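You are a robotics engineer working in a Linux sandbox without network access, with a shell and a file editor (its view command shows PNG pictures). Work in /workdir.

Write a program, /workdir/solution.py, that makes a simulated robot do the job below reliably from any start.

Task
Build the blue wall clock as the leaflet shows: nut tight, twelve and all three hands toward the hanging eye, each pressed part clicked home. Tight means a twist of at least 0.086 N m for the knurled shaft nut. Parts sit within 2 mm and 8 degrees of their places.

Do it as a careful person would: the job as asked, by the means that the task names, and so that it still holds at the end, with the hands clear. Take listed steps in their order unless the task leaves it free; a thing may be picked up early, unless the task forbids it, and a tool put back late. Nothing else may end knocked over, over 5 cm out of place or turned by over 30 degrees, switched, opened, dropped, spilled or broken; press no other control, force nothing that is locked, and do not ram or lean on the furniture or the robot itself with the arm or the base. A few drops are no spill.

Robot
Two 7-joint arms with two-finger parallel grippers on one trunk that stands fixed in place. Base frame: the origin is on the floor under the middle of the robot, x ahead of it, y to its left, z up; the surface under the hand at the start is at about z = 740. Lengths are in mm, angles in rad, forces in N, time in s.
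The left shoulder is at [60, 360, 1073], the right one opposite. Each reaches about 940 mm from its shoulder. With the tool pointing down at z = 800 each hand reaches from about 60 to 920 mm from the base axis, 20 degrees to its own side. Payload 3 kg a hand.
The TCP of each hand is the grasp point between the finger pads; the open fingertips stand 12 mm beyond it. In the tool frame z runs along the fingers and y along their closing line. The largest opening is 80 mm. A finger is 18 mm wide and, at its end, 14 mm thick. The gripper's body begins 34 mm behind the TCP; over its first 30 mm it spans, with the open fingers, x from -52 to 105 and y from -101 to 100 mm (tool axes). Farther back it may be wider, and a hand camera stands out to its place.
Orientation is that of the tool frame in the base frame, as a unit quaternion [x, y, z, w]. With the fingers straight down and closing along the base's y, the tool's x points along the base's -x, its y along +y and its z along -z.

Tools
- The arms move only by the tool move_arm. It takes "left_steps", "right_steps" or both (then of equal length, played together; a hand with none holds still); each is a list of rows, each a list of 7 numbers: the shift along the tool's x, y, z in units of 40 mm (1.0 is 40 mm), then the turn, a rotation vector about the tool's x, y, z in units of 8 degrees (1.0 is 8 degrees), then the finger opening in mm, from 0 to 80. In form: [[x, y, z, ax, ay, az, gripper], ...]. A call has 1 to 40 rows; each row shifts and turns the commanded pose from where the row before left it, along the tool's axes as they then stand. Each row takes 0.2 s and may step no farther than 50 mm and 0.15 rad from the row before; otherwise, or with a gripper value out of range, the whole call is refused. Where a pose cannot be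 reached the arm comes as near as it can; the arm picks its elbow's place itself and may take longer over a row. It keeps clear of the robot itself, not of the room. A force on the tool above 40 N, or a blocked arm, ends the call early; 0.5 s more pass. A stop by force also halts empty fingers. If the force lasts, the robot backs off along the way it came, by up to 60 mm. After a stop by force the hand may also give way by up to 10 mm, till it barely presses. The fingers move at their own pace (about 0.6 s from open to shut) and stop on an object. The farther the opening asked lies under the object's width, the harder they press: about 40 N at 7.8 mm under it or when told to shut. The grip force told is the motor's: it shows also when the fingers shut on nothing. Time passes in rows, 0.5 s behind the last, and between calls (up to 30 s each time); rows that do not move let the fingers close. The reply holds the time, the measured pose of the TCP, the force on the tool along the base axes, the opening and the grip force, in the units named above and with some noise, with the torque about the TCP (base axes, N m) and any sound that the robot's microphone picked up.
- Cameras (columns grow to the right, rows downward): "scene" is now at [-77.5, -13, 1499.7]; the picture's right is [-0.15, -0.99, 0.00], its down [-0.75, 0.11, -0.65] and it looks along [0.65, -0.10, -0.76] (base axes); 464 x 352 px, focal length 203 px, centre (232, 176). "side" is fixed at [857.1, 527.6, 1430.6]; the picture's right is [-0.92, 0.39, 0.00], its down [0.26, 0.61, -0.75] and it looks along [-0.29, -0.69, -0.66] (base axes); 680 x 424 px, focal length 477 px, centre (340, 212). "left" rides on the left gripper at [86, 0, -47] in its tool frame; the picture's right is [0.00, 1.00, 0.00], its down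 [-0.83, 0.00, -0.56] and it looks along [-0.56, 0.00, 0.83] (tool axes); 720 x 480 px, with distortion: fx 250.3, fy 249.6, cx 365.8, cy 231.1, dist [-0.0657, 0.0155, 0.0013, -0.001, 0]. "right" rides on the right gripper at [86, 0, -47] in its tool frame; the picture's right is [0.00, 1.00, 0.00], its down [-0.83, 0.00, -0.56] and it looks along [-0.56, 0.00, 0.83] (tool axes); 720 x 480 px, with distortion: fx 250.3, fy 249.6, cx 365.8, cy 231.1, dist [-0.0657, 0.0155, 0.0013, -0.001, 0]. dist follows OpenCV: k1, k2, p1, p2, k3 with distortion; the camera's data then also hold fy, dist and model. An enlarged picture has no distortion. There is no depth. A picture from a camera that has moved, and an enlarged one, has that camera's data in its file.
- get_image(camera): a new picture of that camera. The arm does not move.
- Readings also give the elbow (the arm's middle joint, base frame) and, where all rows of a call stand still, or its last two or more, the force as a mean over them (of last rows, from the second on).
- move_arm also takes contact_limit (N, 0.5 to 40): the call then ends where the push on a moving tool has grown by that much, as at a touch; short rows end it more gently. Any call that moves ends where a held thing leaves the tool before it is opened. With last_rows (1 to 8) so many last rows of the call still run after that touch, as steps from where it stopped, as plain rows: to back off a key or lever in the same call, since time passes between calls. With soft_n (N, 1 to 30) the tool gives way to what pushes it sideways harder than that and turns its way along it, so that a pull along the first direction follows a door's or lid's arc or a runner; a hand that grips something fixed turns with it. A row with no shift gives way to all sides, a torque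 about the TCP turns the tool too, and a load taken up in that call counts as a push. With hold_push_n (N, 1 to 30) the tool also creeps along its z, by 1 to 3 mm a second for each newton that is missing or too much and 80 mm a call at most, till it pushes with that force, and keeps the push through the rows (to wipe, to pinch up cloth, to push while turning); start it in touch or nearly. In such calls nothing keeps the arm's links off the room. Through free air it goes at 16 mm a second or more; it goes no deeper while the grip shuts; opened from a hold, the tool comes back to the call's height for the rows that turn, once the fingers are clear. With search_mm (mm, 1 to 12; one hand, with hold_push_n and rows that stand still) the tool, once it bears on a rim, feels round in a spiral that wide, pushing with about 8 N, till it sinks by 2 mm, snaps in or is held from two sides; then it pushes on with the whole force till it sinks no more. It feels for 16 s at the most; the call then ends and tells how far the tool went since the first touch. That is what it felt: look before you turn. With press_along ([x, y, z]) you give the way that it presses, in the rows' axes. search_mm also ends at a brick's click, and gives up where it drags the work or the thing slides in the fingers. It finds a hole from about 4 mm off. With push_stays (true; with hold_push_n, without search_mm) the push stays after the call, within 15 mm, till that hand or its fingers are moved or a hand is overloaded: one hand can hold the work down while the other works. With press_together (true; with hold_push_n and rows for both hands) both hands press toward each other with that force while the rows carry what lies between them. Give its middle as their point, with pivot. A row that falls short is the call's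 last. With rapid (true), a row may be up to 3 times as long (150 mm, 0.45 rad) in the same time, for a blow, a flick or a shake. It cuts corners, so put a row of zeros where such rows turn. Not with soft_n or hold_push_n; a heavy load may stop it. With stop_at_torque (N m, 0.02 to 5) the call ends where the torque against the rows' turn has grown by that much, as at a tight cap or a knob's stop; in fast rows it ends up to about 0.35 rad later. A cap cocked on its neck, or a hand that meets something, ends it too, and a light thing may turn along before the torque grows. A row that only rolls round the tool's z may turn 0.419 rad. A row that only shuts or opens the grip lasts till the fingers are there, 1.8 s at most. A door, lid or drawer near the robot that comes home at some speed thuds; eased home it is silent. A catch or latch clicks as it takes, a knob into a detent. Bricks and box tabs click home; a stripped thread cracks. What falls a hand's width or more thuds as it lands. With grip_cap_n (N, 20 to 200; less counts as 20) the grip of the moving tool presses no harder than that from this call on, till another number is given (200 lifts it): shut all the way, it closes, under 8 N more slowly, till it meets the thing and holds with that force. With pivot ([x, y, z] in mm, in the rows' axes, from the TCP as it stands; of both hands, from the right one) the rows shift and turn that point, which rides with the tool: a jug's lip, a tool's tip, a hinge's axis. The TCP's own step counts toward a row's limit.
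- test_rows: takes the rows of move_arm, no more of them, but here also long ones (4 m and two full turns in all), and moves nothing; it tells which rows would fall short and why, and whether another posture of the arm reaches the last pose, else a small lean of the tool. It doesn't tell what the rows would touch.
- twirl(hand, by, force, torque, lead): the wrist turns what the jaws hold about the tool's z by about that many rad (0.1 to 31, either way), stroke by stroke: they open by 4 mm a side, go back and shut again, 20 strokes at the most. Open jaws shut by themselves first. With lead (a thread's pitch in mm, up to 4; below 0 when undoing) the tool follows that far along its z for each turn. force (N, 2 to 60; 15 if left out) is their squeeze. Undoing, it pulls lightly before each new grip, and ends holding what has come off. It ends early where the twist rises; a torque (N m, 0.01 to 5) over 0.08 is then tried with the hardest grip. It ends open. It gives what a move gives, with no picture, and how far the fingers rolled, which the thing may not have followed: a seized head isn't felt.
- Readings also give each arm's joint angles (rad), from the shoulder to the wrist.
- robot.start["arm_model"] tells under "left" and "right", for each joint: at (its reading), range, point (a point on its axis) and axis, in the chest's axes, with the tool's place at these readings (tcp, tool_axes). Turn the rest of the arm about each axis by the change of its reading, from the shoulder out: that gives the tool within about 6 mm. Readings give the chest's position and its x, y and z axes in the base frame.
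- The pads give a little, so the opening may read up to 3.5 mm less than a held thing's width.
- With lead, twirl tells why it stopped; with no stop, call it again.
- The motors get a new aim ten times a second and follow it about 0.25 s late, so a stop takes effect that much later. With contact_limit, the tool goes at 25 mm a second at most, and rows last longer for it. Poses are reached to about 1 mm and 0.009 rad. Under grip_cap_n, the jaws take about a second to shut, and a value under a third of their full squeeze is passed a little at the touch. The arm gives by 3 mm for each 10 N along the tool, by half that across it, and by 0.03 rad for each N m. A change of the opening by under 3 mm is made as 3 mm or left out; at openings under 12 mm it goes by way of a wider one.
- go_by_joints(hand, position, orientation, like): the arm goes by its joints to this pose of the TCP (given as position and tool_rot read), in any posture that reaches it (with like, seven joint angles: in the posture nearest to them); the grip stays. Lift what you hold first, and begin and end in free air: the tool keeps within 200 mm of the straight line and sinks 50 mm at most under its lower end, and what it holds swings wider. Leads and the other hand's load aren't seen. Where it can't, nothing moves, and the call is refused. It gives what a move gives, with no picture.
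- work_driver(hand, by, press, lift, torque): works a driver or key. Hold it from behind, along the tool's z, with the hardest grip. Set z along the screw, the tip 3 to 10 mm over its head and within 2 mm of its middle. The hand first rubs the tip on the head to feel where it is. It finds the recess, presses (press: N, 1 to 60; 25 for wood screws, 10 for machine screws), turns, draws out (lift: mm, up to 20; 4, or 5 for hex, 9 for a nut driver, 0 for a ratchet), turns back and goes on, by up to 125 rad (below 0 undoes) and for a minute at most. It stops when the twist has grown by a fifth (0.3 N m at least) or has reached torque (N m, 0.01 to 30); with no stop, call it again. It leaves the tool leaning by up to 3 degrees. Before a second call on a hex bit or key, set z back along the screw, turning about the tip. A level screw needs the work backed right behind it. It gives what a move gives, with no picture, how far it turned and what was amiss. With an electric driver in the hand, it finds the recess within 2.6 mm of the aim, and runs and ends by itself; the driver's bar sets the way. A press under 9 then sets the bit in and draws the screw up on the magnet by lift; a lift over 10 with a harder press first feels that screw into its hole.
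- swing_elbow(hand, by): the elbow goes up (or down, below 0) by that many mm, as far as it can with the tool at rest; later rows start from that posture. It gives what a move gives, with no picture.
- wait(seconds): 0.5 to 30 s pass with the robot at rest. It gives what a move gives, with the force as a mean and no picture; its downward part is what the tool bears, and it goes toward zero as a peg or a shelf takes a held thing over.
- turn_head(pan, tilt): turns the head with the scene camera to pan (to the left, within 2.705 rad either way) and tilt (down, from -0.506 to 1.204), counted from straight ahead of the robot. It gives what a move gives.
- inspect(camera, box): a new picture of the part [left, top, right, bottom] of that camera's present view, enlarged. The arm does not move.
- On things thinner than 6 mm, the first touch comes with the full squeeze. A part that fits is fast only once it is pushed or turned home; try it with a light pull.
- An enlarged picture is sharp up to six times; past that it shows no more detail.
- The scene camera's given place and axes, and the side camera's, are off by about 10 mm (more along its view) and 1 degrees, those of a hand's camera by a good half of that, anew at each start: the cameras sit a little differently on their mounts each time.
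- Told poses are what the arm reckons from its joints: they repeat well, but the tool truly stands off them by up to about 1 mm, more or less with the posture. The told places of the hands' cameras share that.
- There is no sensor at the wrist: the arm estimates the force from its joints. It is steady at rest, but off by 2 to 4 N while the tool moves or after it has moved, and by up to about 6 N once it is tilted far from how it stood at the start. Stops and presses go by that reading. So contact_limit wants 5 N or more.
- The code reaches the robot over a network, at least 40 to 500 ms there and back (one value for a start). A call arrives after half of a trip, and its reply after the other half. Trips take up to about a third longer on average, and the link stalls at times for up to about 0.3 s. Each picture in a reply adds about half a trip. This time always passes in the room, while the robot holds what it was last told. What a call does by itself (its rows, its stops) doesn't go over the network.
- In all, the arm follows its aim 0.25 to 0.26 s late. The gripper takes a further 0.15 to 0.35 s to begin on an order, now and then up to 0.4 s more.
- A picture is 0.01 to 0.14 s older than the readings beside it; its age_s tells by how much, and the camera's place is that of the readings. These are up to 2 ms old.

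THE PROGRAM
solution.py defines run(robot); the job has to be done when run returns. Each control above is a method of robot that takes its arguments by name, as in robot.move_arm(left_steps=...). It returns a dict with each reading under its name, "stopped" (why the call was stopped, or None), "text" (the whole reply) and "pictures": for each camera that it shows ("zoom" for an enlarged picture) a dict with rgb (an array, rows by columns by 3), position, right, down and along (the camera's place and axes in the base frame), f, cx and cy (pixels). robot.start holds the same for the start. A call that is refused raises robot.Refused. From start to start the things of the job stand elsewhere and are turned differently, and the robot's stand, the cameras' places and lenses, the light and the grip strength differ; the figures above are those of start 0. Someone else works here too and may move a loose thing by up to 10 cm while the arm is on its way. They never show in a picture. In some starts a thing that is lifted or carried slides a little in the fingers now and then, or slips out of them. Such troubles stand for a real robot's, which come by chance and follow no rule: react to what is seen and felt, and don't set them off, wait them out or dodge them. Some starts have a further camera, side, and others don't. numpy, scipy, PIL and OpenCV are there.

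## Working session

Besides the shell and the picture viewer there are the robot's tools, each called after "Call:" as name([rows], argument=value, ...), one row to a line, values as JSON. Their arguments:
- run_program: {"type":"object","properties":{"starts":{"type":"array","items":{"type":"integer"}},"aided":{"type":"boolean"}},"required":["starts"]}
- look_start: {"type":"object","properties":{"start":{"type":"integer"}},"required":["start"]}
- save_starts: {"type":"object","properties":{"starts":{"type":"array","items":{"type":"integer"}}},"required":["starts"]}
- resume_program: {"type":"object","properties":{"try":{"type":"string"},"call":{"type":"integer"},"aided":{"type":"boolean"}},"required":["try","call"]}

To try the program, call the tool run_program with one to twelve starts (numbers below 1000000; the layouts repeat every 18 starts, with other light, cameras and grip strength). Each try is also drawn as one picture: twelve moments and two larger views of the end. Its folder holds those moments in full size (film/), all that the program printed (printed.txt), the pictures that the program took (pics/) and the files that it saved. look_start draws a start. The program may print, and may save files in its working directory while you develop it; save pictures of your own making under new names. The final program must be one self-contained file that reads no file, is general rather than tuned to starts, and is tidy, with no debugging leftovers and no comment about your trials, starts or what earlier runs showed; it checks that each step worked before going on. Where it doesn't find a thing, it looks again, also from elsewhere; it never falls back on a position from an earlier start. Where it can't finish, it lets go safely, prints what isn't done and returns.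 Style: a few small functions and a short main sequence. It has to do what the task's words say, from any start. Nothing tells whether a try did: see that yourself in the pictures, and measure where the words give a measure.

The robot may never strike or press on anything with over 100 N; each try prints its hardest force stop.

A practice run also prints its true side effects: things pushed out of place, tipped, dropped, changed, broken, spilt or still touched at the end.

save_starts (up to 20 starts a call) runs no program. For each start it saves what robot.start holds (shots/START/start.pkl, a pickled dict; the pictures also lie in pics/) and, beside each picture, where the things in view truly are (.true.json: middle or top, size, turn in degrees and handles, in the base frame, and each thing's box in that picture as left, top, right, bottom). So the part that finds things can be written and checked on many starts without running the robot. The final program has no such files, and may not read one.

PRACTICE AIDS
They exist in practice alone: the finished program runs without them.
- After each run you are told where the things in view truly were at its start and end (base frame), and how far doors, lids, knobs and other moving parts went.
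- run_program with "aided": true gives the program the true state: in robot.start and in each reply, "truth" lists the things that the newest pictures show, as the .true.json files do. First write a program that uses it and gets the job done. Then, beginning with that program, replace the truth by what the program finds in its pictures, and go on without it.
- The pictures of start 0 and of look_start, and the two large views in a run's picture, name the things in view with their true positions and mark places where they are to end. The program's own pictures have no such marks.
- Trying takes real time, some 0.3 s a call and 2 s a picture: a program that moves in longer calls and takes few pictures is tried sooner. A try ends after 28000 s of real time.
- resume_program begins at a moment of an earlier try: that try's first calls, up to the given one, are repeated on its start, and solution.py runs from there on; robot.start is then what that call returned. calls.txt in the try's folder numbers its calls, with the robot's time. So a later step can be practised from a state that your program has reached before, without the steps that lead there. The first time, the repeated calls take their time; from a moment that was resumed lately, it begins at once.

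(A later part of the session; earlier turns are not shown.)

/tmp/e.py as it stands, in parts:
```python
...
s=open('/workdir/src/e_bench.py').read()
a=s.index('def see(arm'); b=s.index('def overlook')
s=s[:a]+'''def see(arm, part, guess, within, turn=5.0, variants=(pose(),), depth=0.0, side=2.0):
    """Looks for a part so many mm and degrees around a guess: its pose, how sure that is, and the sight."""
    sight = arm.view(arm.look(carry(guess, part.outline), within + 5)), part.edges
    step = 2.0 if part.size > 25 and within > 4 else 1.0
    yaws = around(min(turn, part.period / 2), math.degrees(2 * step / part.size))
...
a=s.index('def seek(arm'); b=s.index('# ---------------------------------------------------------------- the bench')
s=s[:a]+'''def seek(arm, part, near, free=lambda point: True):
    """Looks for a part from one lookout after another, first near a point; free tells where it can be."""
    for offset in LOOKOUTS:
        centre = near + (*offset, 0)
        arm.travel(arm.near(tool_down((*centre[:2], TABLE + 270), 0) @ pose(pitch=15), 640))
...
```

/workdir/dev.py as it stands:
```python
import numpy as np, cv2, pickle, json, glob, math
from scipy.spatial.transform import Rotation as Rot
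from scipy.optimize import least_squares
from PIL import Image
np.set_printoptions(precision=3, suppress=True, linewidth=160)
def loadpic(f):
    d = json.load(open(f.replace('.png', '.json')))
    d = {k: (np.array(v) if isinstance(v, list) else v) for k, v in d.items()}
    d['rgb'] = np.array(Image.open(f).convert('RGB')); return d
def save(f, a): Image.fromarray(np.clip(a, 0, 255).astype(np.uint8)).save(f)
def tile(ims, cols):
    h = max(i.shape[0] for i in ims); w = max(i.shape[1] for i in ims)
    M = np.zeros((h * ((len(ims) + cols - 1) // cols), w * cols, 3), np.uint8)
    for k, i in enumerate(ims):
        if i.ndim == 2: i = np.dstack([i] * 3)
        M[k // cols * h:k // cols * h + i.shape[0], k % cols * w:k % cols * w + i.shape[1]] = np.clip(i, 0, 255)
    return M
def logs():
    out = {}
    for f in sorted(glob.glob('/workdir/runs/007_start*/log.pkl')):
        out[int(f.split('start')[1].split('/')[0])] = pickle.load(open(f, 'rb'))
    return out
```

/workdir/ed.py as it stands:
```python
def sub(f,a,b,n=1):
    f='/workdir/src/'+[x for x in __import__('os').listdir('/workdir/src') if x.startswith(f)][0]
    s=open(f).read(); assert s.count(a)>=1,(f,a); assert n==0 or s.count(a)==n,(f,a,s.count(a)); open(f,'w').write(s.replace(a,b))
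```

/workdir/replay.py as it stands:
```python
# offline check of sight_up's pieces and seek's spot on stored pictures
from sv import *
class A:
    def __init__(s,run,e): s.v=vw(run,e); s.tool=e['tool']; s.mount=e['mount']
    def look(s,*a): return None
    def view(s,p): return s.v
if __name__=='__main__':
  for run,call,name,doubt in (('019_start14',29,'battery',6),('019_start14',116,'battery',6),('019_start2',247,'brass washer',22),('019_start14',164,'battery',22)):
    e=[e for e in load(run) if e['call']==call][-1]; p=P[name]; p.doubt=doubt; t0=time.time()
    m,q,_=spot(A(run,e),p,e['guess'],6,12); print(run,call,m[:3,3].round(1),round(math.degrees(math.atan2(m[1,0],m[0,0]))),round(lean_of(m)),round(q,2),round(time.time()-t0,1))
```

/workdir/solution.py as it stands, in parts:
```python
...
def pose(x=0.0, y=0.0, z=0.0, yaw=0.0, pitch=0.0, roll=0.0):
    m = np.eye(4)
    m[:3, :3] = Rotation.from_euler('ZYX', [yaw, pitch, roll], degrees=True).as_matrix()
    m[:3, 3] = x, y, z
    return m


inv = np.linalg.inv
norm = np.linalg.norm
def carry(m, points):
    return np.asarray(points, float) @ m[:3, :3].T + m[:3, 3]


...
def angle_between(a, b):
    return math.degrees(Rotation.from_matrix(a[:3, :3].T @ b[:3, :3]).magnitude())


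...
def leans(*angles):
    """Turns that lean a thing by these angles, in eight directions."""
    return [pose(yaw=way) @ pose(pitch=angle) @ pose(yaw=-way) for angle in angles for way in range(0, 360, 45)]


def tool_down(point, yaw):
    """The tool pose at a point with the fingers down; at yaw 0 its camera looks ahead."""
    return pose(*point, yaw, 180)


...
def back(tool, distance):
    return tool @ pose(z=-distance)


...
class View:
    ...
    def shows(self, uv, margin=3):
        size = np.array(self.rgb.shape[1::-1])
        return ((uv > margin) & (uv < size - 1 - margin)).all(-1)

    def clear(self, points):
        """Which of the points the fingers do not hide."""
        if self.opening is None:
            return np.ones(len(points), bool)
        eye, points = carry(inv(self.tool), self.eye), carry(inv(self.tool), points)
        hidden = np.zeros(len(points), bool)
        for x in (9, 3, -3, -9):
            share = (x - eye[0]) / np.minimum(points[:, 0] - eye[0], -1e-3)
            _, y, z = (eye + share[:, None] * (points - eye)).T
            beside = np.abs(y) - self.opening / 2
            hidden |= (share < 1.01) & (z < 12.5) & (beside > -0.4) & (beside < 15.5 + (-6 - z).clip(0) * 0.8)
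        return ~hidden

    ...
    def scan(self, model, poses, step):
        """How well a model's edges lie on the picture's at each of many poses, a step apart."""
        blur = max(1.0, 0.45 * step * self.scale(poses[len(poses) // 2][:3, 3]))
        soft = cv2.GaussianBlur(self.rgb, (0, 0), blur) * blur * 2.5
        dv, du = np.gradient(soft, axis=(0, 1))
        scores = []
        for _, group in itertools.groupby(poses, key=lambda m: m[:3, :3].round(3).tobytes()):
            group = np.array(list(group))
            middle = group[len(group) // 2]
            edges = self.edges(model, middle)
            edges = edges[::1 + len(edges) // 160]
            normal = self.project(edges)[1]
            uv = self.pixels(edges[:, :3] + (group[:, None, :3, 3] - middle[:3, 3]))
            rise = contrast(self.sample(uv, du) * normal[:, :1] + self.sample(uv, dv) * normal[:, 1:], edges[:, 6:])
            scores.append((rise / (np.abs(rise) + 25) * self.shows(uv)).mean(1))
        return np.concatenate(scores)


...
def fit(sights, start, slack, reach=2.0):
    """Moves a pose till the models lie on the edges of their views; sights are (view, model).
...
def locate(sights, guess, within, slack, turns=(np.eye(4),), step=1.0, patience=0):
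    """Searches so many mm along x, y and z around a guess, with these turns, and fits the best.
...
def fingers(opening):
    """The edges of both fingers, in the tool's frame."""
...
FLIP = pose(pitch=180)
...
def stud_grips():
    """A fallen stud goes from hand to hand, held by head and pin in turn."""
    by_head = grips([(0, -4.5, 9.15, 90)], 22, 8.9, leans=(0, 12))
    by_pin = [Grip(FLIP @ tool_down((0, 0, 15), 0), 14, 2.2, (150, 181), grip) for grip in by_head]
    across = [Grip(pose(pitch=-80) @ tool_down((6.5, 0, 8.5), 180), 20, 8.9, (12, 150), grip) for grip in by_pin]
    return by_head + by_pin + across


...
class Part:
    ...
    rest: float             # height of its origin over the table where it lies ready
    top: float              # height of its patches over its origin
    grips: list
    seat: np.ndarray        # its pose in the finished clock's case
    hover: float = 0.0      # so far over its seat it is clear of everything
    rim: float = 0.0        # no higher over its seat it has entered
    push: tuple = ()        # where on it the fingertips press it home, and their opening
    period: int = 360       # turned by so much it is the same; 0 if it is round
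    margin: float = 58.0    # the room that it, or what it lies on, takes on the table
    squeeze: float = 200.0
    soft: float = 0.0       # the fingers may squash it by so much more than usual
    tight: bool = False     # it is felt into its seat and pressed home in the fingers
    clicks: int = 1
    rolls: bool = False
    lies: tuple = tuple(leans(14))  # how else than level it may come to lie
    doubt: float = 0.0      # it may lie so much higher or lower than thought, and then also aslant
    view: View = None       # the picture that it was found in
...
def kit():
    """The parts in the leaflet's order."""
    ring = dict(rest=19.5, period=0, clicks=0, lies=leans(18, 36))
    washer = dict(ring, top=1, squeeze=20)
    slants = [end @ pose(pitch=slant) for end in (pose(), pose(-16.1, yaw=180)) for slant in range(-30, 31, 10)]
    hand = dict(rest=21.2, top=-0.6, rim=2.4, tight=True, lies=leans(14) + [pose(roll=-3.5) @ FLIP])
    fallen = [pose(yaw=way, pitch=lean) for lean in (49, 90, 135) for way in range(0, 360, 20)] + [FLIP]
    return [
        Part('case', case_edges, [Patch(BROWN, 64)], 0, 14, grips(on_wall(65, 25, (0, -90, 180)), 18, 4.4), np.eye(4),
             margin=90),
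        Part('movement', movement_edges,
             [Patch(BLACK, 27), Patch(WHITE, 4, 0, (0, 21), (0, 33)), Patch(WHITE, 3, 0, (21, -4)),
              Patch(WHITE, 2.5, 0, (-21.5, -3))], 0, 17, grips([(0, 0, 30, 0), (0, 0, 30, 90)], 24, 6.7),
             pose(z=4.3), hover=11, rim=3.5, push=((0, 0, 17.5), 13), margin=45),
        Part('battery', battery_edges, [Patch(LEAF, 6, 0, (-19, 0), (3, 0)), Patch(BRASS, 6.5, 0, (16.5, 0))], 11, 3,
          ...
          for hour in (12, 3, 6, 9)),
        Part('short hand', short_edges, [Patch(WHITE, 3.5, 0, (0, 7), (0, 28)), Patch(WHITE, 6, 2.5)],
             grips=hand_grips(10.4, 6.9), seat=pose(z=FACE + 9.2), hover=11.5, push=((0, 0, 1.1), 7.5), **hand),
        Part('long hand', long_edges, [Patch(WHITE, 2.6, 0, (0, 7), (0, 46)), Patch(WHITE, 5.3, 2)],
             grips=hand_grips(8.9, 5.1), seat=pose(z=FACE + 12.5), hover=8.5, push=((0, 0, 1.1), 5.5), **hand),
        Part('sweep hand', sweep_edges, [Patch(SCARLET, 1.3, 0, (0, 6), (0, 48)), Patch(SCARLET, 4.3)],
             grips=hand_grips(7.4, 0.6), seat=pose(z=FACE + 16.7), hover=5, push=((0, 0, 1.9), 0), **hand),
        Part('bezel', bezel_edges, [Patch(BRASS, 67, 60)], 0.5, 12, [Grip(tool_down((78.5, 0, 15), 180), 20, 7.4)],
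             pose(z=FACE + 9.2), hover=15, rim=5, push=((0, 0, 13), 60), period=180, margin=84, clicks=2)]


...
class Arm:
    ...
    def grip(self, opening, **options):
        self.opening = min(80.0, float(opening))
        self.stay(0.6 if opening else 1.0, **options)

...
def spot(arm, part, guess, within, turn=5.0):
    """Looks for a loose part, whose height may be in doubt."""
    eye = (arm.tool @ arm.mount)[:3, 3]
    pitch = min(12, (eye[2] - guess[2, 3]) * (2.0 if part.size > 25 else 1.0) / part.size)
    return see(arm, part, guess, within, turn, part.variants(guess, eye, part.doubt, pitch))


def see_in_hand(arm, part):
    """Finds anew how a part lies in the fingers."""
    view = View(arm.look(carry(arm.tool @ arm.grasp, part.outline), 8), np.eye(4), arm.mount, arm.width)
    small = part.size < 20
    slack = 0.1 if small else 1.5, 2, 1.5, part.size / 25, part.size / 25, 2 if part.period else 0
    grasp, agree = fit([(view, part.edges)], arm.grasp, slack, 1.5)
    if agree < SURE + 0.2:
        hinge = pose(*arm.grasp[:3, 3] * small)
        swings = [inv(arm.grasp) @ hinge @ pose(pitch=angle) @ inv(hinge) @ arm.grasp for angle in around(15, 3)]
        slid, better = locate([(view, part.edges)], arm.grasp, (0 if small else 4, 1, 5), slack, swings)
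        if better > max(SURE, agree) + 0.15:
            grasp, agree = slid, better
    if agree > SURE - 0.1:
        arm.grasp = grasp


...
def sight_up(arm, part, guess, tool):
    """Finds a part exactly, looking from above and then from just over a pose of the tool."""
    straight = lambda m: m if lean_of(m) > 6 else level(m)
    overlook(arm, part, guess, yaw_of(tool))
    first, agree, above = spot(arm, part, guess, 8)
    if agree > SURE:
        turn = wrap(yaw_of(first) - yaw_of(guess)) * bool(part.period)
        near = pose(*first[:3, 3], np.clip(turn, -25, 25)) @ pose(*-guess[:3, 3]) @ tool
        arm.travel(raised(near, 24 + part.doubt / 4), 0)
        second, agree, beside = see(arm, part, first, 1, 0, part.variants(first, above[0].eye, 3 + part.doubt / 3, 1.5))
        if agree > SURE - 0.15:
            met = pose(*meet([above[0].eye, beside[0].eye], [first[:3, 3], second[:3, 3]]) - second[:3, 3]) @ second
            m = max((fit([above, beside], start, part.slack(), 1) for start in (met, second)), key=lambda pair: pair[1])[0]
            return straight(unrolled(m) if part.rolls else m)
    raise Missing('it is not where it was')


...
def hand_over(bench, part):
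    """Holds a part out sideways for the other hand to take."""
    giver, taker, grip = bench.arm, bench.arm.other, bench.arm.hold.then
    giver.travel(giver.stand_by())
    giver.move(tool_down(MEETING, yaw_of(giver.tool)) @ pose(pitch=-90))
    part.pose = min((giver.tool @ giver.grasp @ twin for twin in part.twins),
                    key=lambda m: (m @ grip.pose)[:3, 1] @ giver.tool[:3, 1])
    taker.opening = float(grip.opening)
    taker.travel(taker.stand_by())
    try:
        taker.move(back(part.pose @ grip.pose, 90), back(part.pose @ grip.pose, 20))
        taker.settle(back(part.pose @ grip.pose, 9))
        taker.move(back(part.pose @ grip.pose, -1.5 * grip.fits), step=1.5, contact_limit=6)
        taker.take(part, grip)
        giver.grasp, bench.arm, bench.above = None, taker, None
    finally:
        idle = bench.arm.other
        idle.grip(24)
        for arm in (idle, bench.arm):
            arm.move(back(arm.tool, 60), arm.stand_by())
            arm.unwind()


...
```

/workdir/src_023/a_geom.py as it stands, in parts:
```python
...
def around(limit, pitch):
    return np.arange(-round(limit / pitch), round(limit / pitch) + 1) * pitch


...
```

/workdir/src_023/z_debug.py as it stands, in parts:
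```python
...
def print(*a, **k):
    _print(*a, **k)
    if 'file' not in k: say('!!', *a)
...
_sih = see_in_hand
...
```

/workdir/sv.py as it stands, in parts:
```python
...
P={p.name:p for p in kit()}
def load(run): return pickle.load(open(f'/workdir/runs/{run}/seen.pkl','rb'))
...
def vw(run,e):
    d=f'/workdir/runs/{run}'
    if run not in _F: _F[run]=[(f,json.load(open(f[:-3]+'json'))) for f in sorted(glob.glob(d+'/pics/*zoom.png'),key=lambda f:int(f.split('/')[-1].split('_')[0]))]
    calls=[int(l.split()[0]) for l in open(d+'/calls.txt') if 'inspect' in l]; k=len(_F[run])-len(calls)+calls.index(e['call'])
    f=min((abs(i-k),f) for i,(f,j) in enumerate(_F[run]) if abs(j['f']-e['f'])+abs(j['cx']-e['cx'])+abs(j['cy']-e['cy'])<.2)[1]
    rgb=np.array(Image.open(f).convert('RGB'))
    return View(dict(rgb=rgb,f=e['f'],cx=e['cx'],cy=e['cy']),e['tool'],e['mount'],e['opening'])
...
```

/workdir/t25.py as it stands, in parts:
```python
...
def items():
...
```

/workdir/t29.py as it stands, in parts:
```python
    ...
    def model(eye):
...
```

View /tmp/a.png

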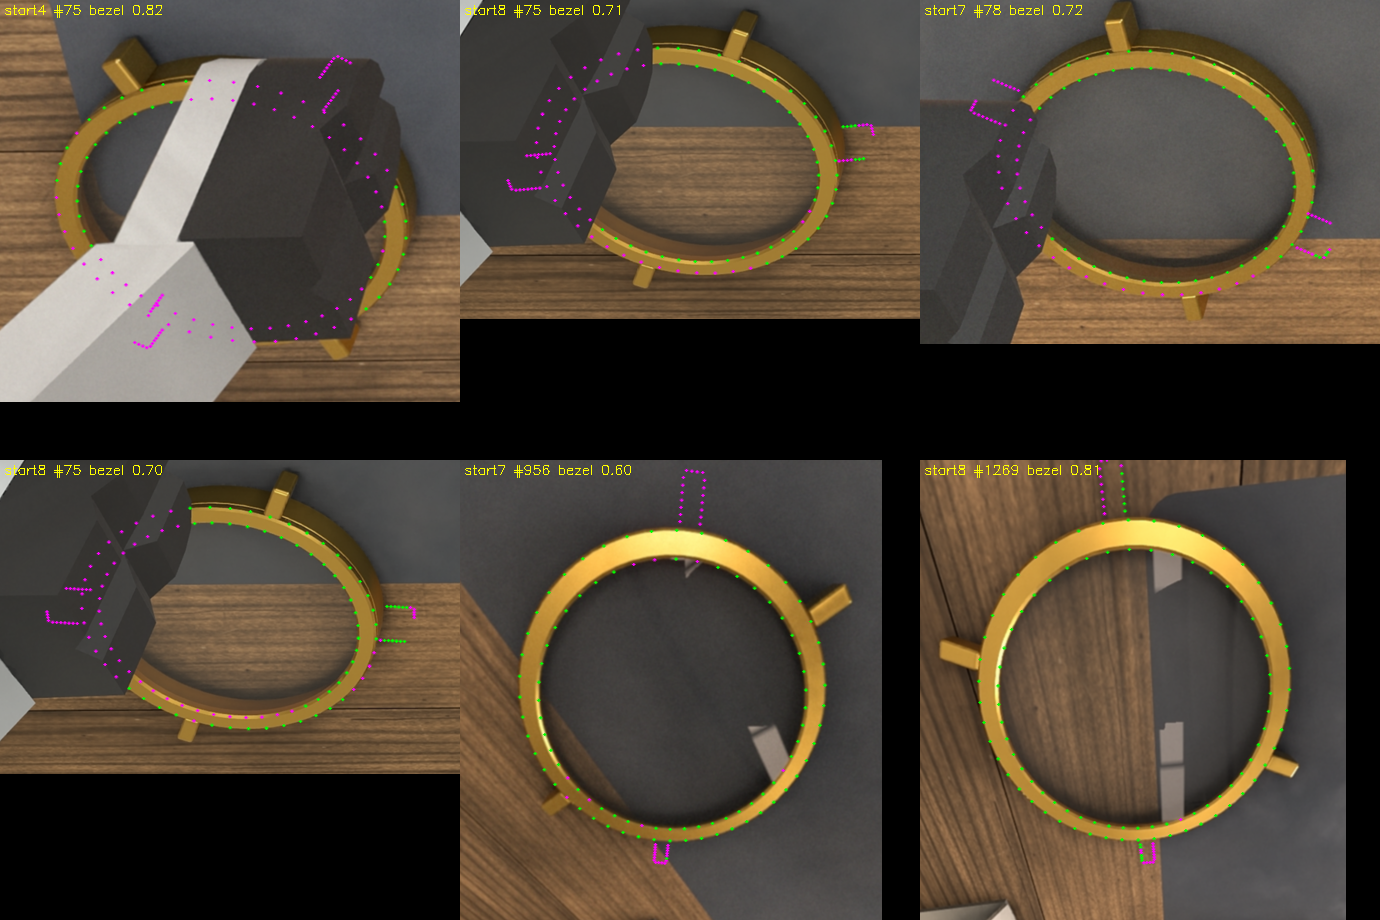

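```bash
cd /workdir && cat > e2.py <<'EOF'
from ed import sub
# vision: the hand's body hides too; hidden edges count for nothing in a scan
sub('b_v', '''        """Which of the points the fingers do not hide."""''', '''        """Which of the points the hand and its fingers do not hide."""''')
sub('b_v', '''        hidden = np.zeros(len(points), bool)
''', '''        hidden = points[:, 2] - eye[2] < 0.25 * (eye[0] - points[:, 0])
''')
sub('b_v', '''            edges = self.edges(model, middle)
            edges = edges[::1 + len(edges) // 160]
''', '''            edges = self.edges(model, middle)
            share = len(edges) / len(model(carry(inv(middle), self.eye)))
            edges = edges[::1 + len(edges) // 160]
''')
sub('b_v', '''scores.append((rise / (np.abs(rise) + 25) * self.shows(uv)).mean(1))''', '''scores.append(share * (rise / (np.abs(rise) + 25) * self.shows(uv)).mean(1))''')
# parts
sub('c_p', '''tool_down((0, 0, 15), 0), 14, 2.2, (150, 181), grip)''', '''tool_down((0, 0, 15.8), 0), 14, 1.7, (150, 181), grip)''')
sub('f_', '''back(part.pose @ grip.pose, -1.5 * grip.fits)''', '''back(part.pose @ grip.pose, -1.5 * (grip.fits and not grip.then))''')
sub('c_p', '''lies=leans(14) + [pose(roll=-3.5) @ FLIP])''', '''
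                lies=leans(14) + [pose(roll=-3.5) @ FLIP, pose(pitch=90), pose(pitch=-90)])''')
sub('c_p', '''tight=True, 
''', '''tight=True,
''')
sub('c_p', '''period=180, margin=84, clicks=2)]''', '''period=180, margin=84, clicks=2,
             vague=90, lies=leans(14, 28))]''')
sub('c_p', '''    margin: float = 58.0 ''', '''    vague: float = 5.0      # a look from afar may mistake its turn by so much
    margin: float = 58.0 ''')
sub('e_', '''spot(arm, part, guess, 8)''', '''spot(arm, part, guess, 8, part.vague)''')
sub('e_', '''    """Finds anew how a part lies in the fingers."""''', '''    """Finds anew how a part lies in the fingers, in which it may have slid or swung."""''')
sub('e_', '''        slid, better = locate([(view, part.edges)], arm.grasp, (0 if small else 4, 1, 5), slack, swings)
''', '''        start, within = (arm.grasp, (0, 1, 5)) if small else (pose(z=5) @ arm.grasp, (4, 1, 10))
        slid, better = locate([(view, part.edges)], start, within, slack, swings, 2 if part.size > 60 else 1)
''')
EOF
python3 e2.py && cat mk.sh mx.sh t36.py && ./mx.sh && cat > t37.py <<'EOF'
# in-hand replay over all stored pictures
from sv import *
import solution as S
class H:
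    def __init__(s,run,e):
        s.v=vw(run,e); s.tool=np.eye(4); s.grasp=e['guess']; s.mount=e['mount']; s.width=e['opening']; s.e=e
    def look(s,*a): return dict(rgb=s.v.rgb,f=s.e['f'],cx=s.e['cx'],cy=s.e['cy'])
Q=collections.defaultdict(list)
for d in sorted(glob.glob('runs/02[0-3]_start*')):
    run=d.split('/')[1]
    if not os.path.exists(d+'/seen.pkl'): continue
    for e in load(run):
        if e['kind']=='hand' and e['name'].split()[0] in sys.argv[1:]:
            p=P[e['name']]; a=H(run,e); t0=time.time(); S._sih(a,p)
            q=fit([(a.v,p.edges)],a.grasp,(.01,)*3+(0,)*3,.1)[1]; Q[p.name].append(q)
            dd=(a.grasp-e['m'])[:3,3]
            if norm(dd)>1 or q<.4: print(run,e['call'],p.name,'old q%.2f new q%.2f'%(e['agree'],q),dd.round(1),'from guess',(a.grasp-e['guess'])[:3,3].round(1),'ang %.1f'%angle_between(a.grasp,e['guess']),'%.1fs'%(time.time()-t0))
for k,v in Q.items(): print(k,len(v),np.percentile(v,[0,10,50,90]).round(2))
EOF
head -12 mock2.py
```

```text
#!/bin/bash
cat "$@" > /workdir/solution.py
#!/bin/bash
cd /workdir; cat src/[a-f]_*.py src/z_debug.py "$@" > solution.py; python3 -m py_compile solution.py
from replay import *
run='023_start8'
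for c in (196,198,208):
    e=[e for e in load(run) if e['call']==c][-1]; v=vw(run,e); p=P['dial']; g=e['guess']; t0=time.time()
    sw=[inv(g)@pose(pitch=a)@g for a in around(15,3)]
    m,q=locate([(v,p.edges)],g,(4,2,14),(1.5,2,1.5,2.5,2.5,2),sw,2)
    print(c,ps(pose(pitch=180)@g),ps(pose(pitch=180)@m),q,time.time()-t0)
"""kinematic dry run with perfect sight"""
import sys, pickle, json, glob, time
from lib import *
NAMES={'case':('wooden clock case',-13.5),'movement':('quartz clock movement',-5),'battery':('clock battery',0),'rubber':('rubber shaft washer',0),'dial':('blue dial pan',0),'brass':('brass shaft washer',0),'nut':('knurled shaft nut',0),'stud':('hour stud',0),'short':('short clock hand',-15),'long':('long clock hand',-23.5),'sweep':('sweep hand',-19),'bezel':('glazed clock bezel',0)}
def things(s):
    T={}
    for f in glob.glob(f'/workdir/shots/{s}/pics/*.true.json'):
        for t in json.load(open(f))['things']: T[t['name'],tuple(t['centre'])]=t
    return list(T.values())
def true_poses(T,part):
    n,dy=NAMES[part.name.split()[0]]
    return [pose(*t['centre'][:2],t['centre'][2] if part.rolls else TABLE+part.rest,t['yaw'])@pose(y=dy) for t in T if t['name']==n]
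```

```bash
cd /workdir && cat lib.py | head -20; sed -i 's/^import solution as S$/import os, lib as S/; s/S._sih(a,p)/see_in_hand(a,p)/' t37.py && timeout 550 python3 -u t37.py dial bezel movement 2>&1 | tail -50
```

```text
from dev import *
for _f in sorted(glob.glob('/workdir/src/[a-f]_*.py')): exec(open(_f).read())
NOM = pose(86.2, 0, -47.4); NOM[:3, :3] = Rot.from_euler('zxy', [90, 0, -34.27], degrees=True).as_matrix()
def toolof(e):
    c = e['pic']; m = np.eye(4); m[:3, :3] = Rot.from_matrix(np.c_[c['right'], c['down'], c['along']]).as_matrix() @ NOM[:3, :3].T
    m[:3, 3] = e['rep'][e['arm'] + '_position']; return m
def draw(view, m, model, crop=None, zoom=1):
    im = np.clip(view.rgb, 0, 255).astype(np.uint8).copy()
    E = placed(m, model(carry(inv(m), view.eye)))
    off, st, uv, n = view.edge_offsets(E, 3)
    x0 = y0 = 0
    if crop is not None:
        x0, y0 = np.maximum(uv.min(0) - crop, 0).astype(int); x1, y1 = (uv.max(0) + crop).astype(int); im = im[y0:y1, x0:x1]
    if im.size == 0: return np.zeros((10, 10, 3), np.uint8)
    if zoom > 20: zoom = zoom / max(im.shape[:2])
    im = cv2.resize(im, None, fx=zoom, fy=zoom, interpolation=cv2.INTER_CUBIC)
    for p, o, s in zip(uv, off, st):
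        q = (p - [x0, y0] + .5) * zoom - .5
        cv2.circle(im, tuple(np.round(q * 8).astype(int)), 8, (0, 255, 0) if s > .3 and abs(o) < 1.5 else (255, 0, 255), -1, cv2.LINE_AA, 3)
    return im
020_start113 706 bezel old q0.05 new q0.09 [0. 0. 0.] from guess [0. 0. 0.] ang 0.0 0.1s
020_start114 698 bezel old q0.54 new q0.07 [-1.1 -0.5 -0.2] from guess [0. 0. 0.] ang 0.0 0.1s
020_start116 653 bezel old q0.80 new q0.72 [-0.9 -0.4  0.1] from guess [-0.9 -0.2 -0.3] ang 1.1 0.0s
020_start123 708 bezel old q0.73 new q0.52 [-4.   2.3 -1.6] from guess [-0.1  2.3  0.3] ang 2.8 0.1s
020_start123 768 bezel old q0.70 new q0.36 [ 1.2  0.1 -1.1] from guess [ 0.7 -0.2 -0.8] ang 0.5 0.1s
020_start123 772 bezel old q0.59 new q0.64 [ 1.8  0.1 -1.3] from guess [ 1.7  0.4 -1.1] ang 0.7 0.1s
020_start123 774 bezel old q0.67 new q0.35 [-0.1  0.1 -0.2] from guess [-0.1  0.3 -0.1] ang 0.4 0.1s
022_start127 607 bezel old q0.61 new q0.61 [-6.2  2.8  1.3] from guess [-0.5  0.3  4.2] ang 0.7 0.1s
022_start128 659 bezel old q0.38 new q0.10 [-0.   0.  -0.1] from guess [0. 0. 0.] ang 0.0 0.1s
022_start128 663 bezel old q0.44 new q0.20 [ 0.6  0.1 -0.1] from guess [0. 0. 0.] ang 0.0 0.1s
022_start128 665 bezel old q0.48 new q0.20 [-0.5  0.   0.4] from guess [0. 0. 0.] ang 0.0 0.1s
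022_start141 648 bezel old q0.78 new q0.60 [-4.8  0.5 -0.2] from guess [ 0.1  0.1 -0.6] ang 0.3 0.1s
023_start144 673 bezel old q0.50 new q0.25 [-0.2 -0.   0.2] from guess [0. 0. 0.] ang 0.0 0.1s
023_start144 677 bezel old q0.39 new q0.23 [-0. -0.  0.] from guess [0. 0. 0.] ang 0.0 0.1s
023_start144 679 bezel old q0.39 new q0.27 [-0. -0. -0.] from guess [0. 0. 0.] ang 0.0 0.1s
023_start159 679 bezel old q0.53 new q0.30 [-0.9 -0.1  0.9] from guess [0. 0. 0.] ang 0.0 0.1s
023_start159 683 bezel old q0.65 new q0.28 [-0.1  0.2 -0. ] from guess [0. 0. 0.] ang 0.0 0.1s
023_start2 794 bezel old q0.54 new q0.62 [-0.4 -0.  -2.2] from guess [-1.  -0.3 -2.9] ang 0.7 0.1s
023_start2 800 bezel old q0.54 new q0.61 [ 0.6 -0.3 -3.5] from guess [ 1.1 -0.1 -3.8] ang 1.4 0.1s
023_start3 810 bezel old q0.10 new q0.10 [0. 0. 0.] from guess [0. 0. 0.] ang 0.0 0.1s
023_start3 814 bezel old q0.05 new q0.05 [0. 0. 0.] from guess [0. 0. 0.] ang 0.0 0.1s
023_start3 816 bezel old q0.09 new q0.09 [0. 0. 0.] from guess [0. 0. 0.] ang 0.0 0.1s
023_start4 1070 bezel old q0.52 new q0.58 [-1.4  0.9  0.1] from guess [-0.6  1.2 -0.7] ang 1.7 0.1s
023_start6 207 dial old q0.03 new q0.94 [-0.3  0.4  7.6] from guess [-0.3  0.4  7.6] ang 1.4 0.1s
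023_start6 209 dial old q0.06 new q0.96 [-0.4  0.4  7.6] from guess [-0.4  0.4  7.6] ang 1.5 0.1s
023_start6 221 dial old q0.03 new q0.94 [-0.3  0.3  6.7] from guess [-0.3  0.3  6.7] ang 1.2 0.1s
023_start6 223 dial old q0.05 new q0.96 [-0.3  0.3  6.8] from guess [-0.3  0.3  6.8] ang 1.2 0.1s
023_start6 728 bezel old q0.64 new q0.77 [ 1.  -0.5 -0.7] from guess [ 0.4 -0.6 -0.7] ang 0.6 0.0s
023_start6 732 bezel old q0.58 new q0.62 [ 0.2 -0.4 -1.1] from guess [ 0.6 -0.6 -1.2] ang 1.5 0.0s
023_start6 734 bezel old q0.54 new q0.62 [ 0.  -0.5 -1.1] from guess [ 0.5 -0.3 -1.3] ang 1.5 0.1s
023_start8 196 dial old q0.07 new q0.07 [0. 0. 0.] from guess [0. 0. 0.] ang 0.0 0.1s
023_start8 198 dial old q0.08 new q0.08 [0. 0. 0.] from guess [0. 0. 0.] ang 0.0 0.1s
023_start8 208 dial old q0.09 new q0.09 [0. 0. 0.] from guess [0. 0. 0.] ang 0.0 0.1s
023_start8 210 dial old q0.10 new q0.97 [-0.1 -0.6 10.6] from guess [-0.1 -0.6 10.6] ang 1.9 0.1s
023_start8 220 dial old q0.08 new q0.94 [ 0.  -0.7 10.5] from guess [ 0.  -0.7 10.5] ang 2.1 0.1s
023_start8 222 dial old q0.08 new q0.97 [-0.1 -0.4  9.7] from guess [-0.1 -0.4  9.7] ang 1.4 0.1s
023_start8 1323 bezel old q0.68 new q0.24 [ 2.2  0.1 -0.2] from guess [0. 0. 0.] ang 0.0 0.1s
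023_start8 1327 bezel old q0.73 new q0.27 [-0.3 -0.2  0.2] from guess [0. 0. 0.] ang 0.0 0.1s
023_start9 916 bezel old q0.28 new q0.48 [-0.5 -0.5  0.9] from guess [-0.5 -0.5  0.9] ang 0.9 0.1s
movement 66 [0.6  0.65 0.74 0.85]
dial 108 [0.07 0.92 0.95 0.97]
bezel 76 [0.05 0.22 0.6  0.75]
```

```bash
cd /workdir && python3 t36.py; python3 sh.py 460 3 023_3:810 023_144:673 023_159:679 022_128:659 023_6:728 023_8:196
```

```text
196 [0.13 62.65 -21.13 | -119.9 -0.2 -0.1] [0.25 60.67 -32.98 | -120.0 -3.0 -1.2] 0.37640449438202245 0.15055155754089355
198 [0.13 62.65 -21.13 | -119.9 -0.2 -0.1] [2.75 61.89 -34.57 | -119.4 -1.9 -1.8] 0.4350282485875706 0.14495015144348145
208 [0.13 62.65 -21.13 | -119.9 -0.2 -0.1] [0.10 61.72 -32.65 | -120.0 -2.4 1.5] 0.9395604395604396 0.14745616912841797
```

View /tmp/a.png

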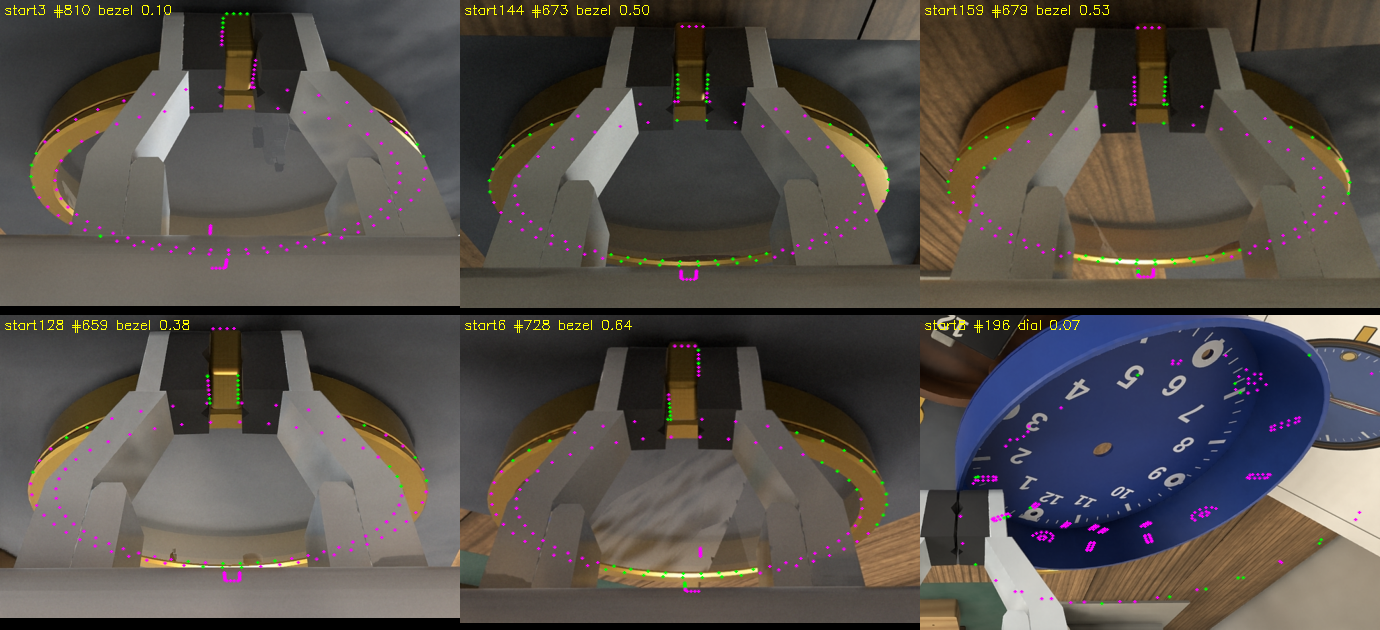

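```bash
cd /workdir && cat > e2.py <<'EOF'
from ed import sub
sub('b_v', '''            hidden |= (share < 1.01) & (z < 12.5) & (beside > -0.4) & (beside < 15.5 + (-6 - z).clip(0) * 0.8)
''', '''            inner, outer = np.where(z < -7, 9, -0.4), 15.5 + (-6 - z).clip(0) * 0.8
            hidden |= (share < 1.01) & (z < 12.5) & (beside > inner) & (beside < outer)
''')
sub('b_v', '''seen.mean() > 0.2''', '''seen.mean() > 0.1''')
sub('e_', '''        swings = [inv(arm.grasp) @ hinge @ pose(pitch=angle) @ inv(hinge) @ arm.grasp for angle in around(15, 3)]
''', '''        swings = [inv(arm.grasp) @ hinge @ pose(pitch=swing, roll=sag) @ inv(hinge) @ arm.grasp
                  for swing in around(15, 3 if part.size < 60 else 1.5) for sag in around(3 * (part.size > 60), 1.5)]
''')
sub('e_', '''within, slack, swings, 2 if part.size > 60 else 1)''', '''within, slack, swings)''')
EOF
python3 e2.py && timeout 550 python3 -u t37.py dial bezel movement 2>&1 | tail -50
```

```text
020_start113 706 bezel old q0.05 new q0.09 [0. 0. 0.] from guess [0. 0. 0.] ang 0.0 0.8s
020_start114 698 bezel old q0.54 new q0.91 [-0.8 -0.2 -3.3] from guess [ 0.3  0.2 -3.1] ang 1.6 0.8s
020_start116 653 bezel old q0.80 new q0.72 [-0.9 -0.4  0.1] from guess [-0.9 -0.2 -0.3] ang 1.1 0.0s
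020_start123 708 bezel old q0.73 new q0.52 [-4.   2.3 -1.6] from guess [-0.1  2.3  0.3] ang 2.8 1.0s
022_start141 648 bezel old q0.78 new q0.60 [-4.8  0.5 -0.2] from guess [ 0.1  0.1 -0.6] ang 0.3 1.0s
023_start154 709 bezel old q0.36 new q0.37 [-0.1 -0.1  0.1] from guess [0. 0. 0.] ang 0.0 0.8s
023_start2 794 bezel old q0.54 new q0.68 [-0.2  0.2 -2.8] from guess [-0.7 -0.1 -3.5] ang 0.9 0.9s
023_start2 800 bezel old q0.54 new q0.47 [-0.9 -0.6 -0.1] from guess [-0.4 -0.4 -0.3] ang 0.5 0.8s
023_start3 814 bezel old q0.05 new q0.39 [ 0.1  0.3 -0.4] from guess [ 0.1  0.3 -0.4] ang 1.0 0.8s
023_start4 1070 bezel old q0.52 new q0.58 [-1.4  0.9  0.1] from guess [-0.6  1.2 -0.7] ang 1.7 0.8s
023_start6 207 dial old q0.03 new q0.94 [-0.3  0.4  7.5] from guess [-0.3  0.4  7.5] ang 1.4 1.7s
023_start6 209 dial old q0.06 new q0.96 [-0.3  0.4  7.6] from guess [-0.3  0.4  7.6] ang 1.5 1.6s
023_start6 221 dial old q0.03 new q0.94 [-0.3  0.3  6.7] from guess [-0.3  0.3  6.7] ang 1.2 1.7s
023_start6 223 dial old q0.05 new q0.96 [-0.3  0.3  6.8] from guess [-0.3  0.3  6.8] ang 1.2 1.6s
023_start6 728 bezel old q0.64 new q0.77 [ 1.  -0.5 -0.7] from guess [ 0.4 -0.6 -0.7] ang 0.6 0.0s
023_start6 732 bezel old q0.58 new q0.62 [ 0.2 -0.4 -1.1] from guess [ 0.6 -0.6 -1.2] ang 1.5 0.0s
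023_start6 734 bezel old q0.54 new q0.56 [ 0.1 -0.5 -1.1] from guess [ 0.6 -0.3 -1.3] ang 1.4 1.0s
023_start8 196 dial old q0.07 new q0.93 [ 0.  -1.7 14.5] from guess [ 0.  -1.7 14.5] ang 4.8 1.6s
023_start8 198 dial old q0.08 new q0.95 [ 0.1 -1.5 13.7] from guess [ 0.1 -1.5 13.7] ang 4.1 1.6s
023_start8 208 dial old q0.09 new q0.94 [-0.  -0.9 11.6] from guess [-0.  -0.9 11.6] ang 2.7 1.5s
023_start8 210 dial old q0.10 new q0.97 [-0.1 -0.6 10.6] from guess [-0.1 -0.6 10.6] ang 1.9 1.5s
023_start8 220 dial old q0.08 new q0.95 [ 0.  -0.7 10.5] from guess [ 0.  -0.7 10.5] ang 2.1 1.5s
023_start8 222 dial old q0.08 new q0.98 [-0.1 -0.4  9.7] from guess [-0.1 -0.4  9.7] ang 1.4 1.5s
023_start8 1323 bezel old q0.68 new q0.62 [-1.2 -0.4 -1.4] from guess [-3.4 -0.5 -1.2] ang 2.4 0.8s
023_start9 916 bezel old q0.28 new q0.36 [-0.5 -0.5  0.7] from guess [-0.5 -0.5  0.7] ang 0.8 0.9s
movement 66 [0.6  0.65 0.74 0.85]
dial 108 [0.91 0.92 0.95 0.97]
bezel 76 [0.09 0.43 0.64 0.79]
```

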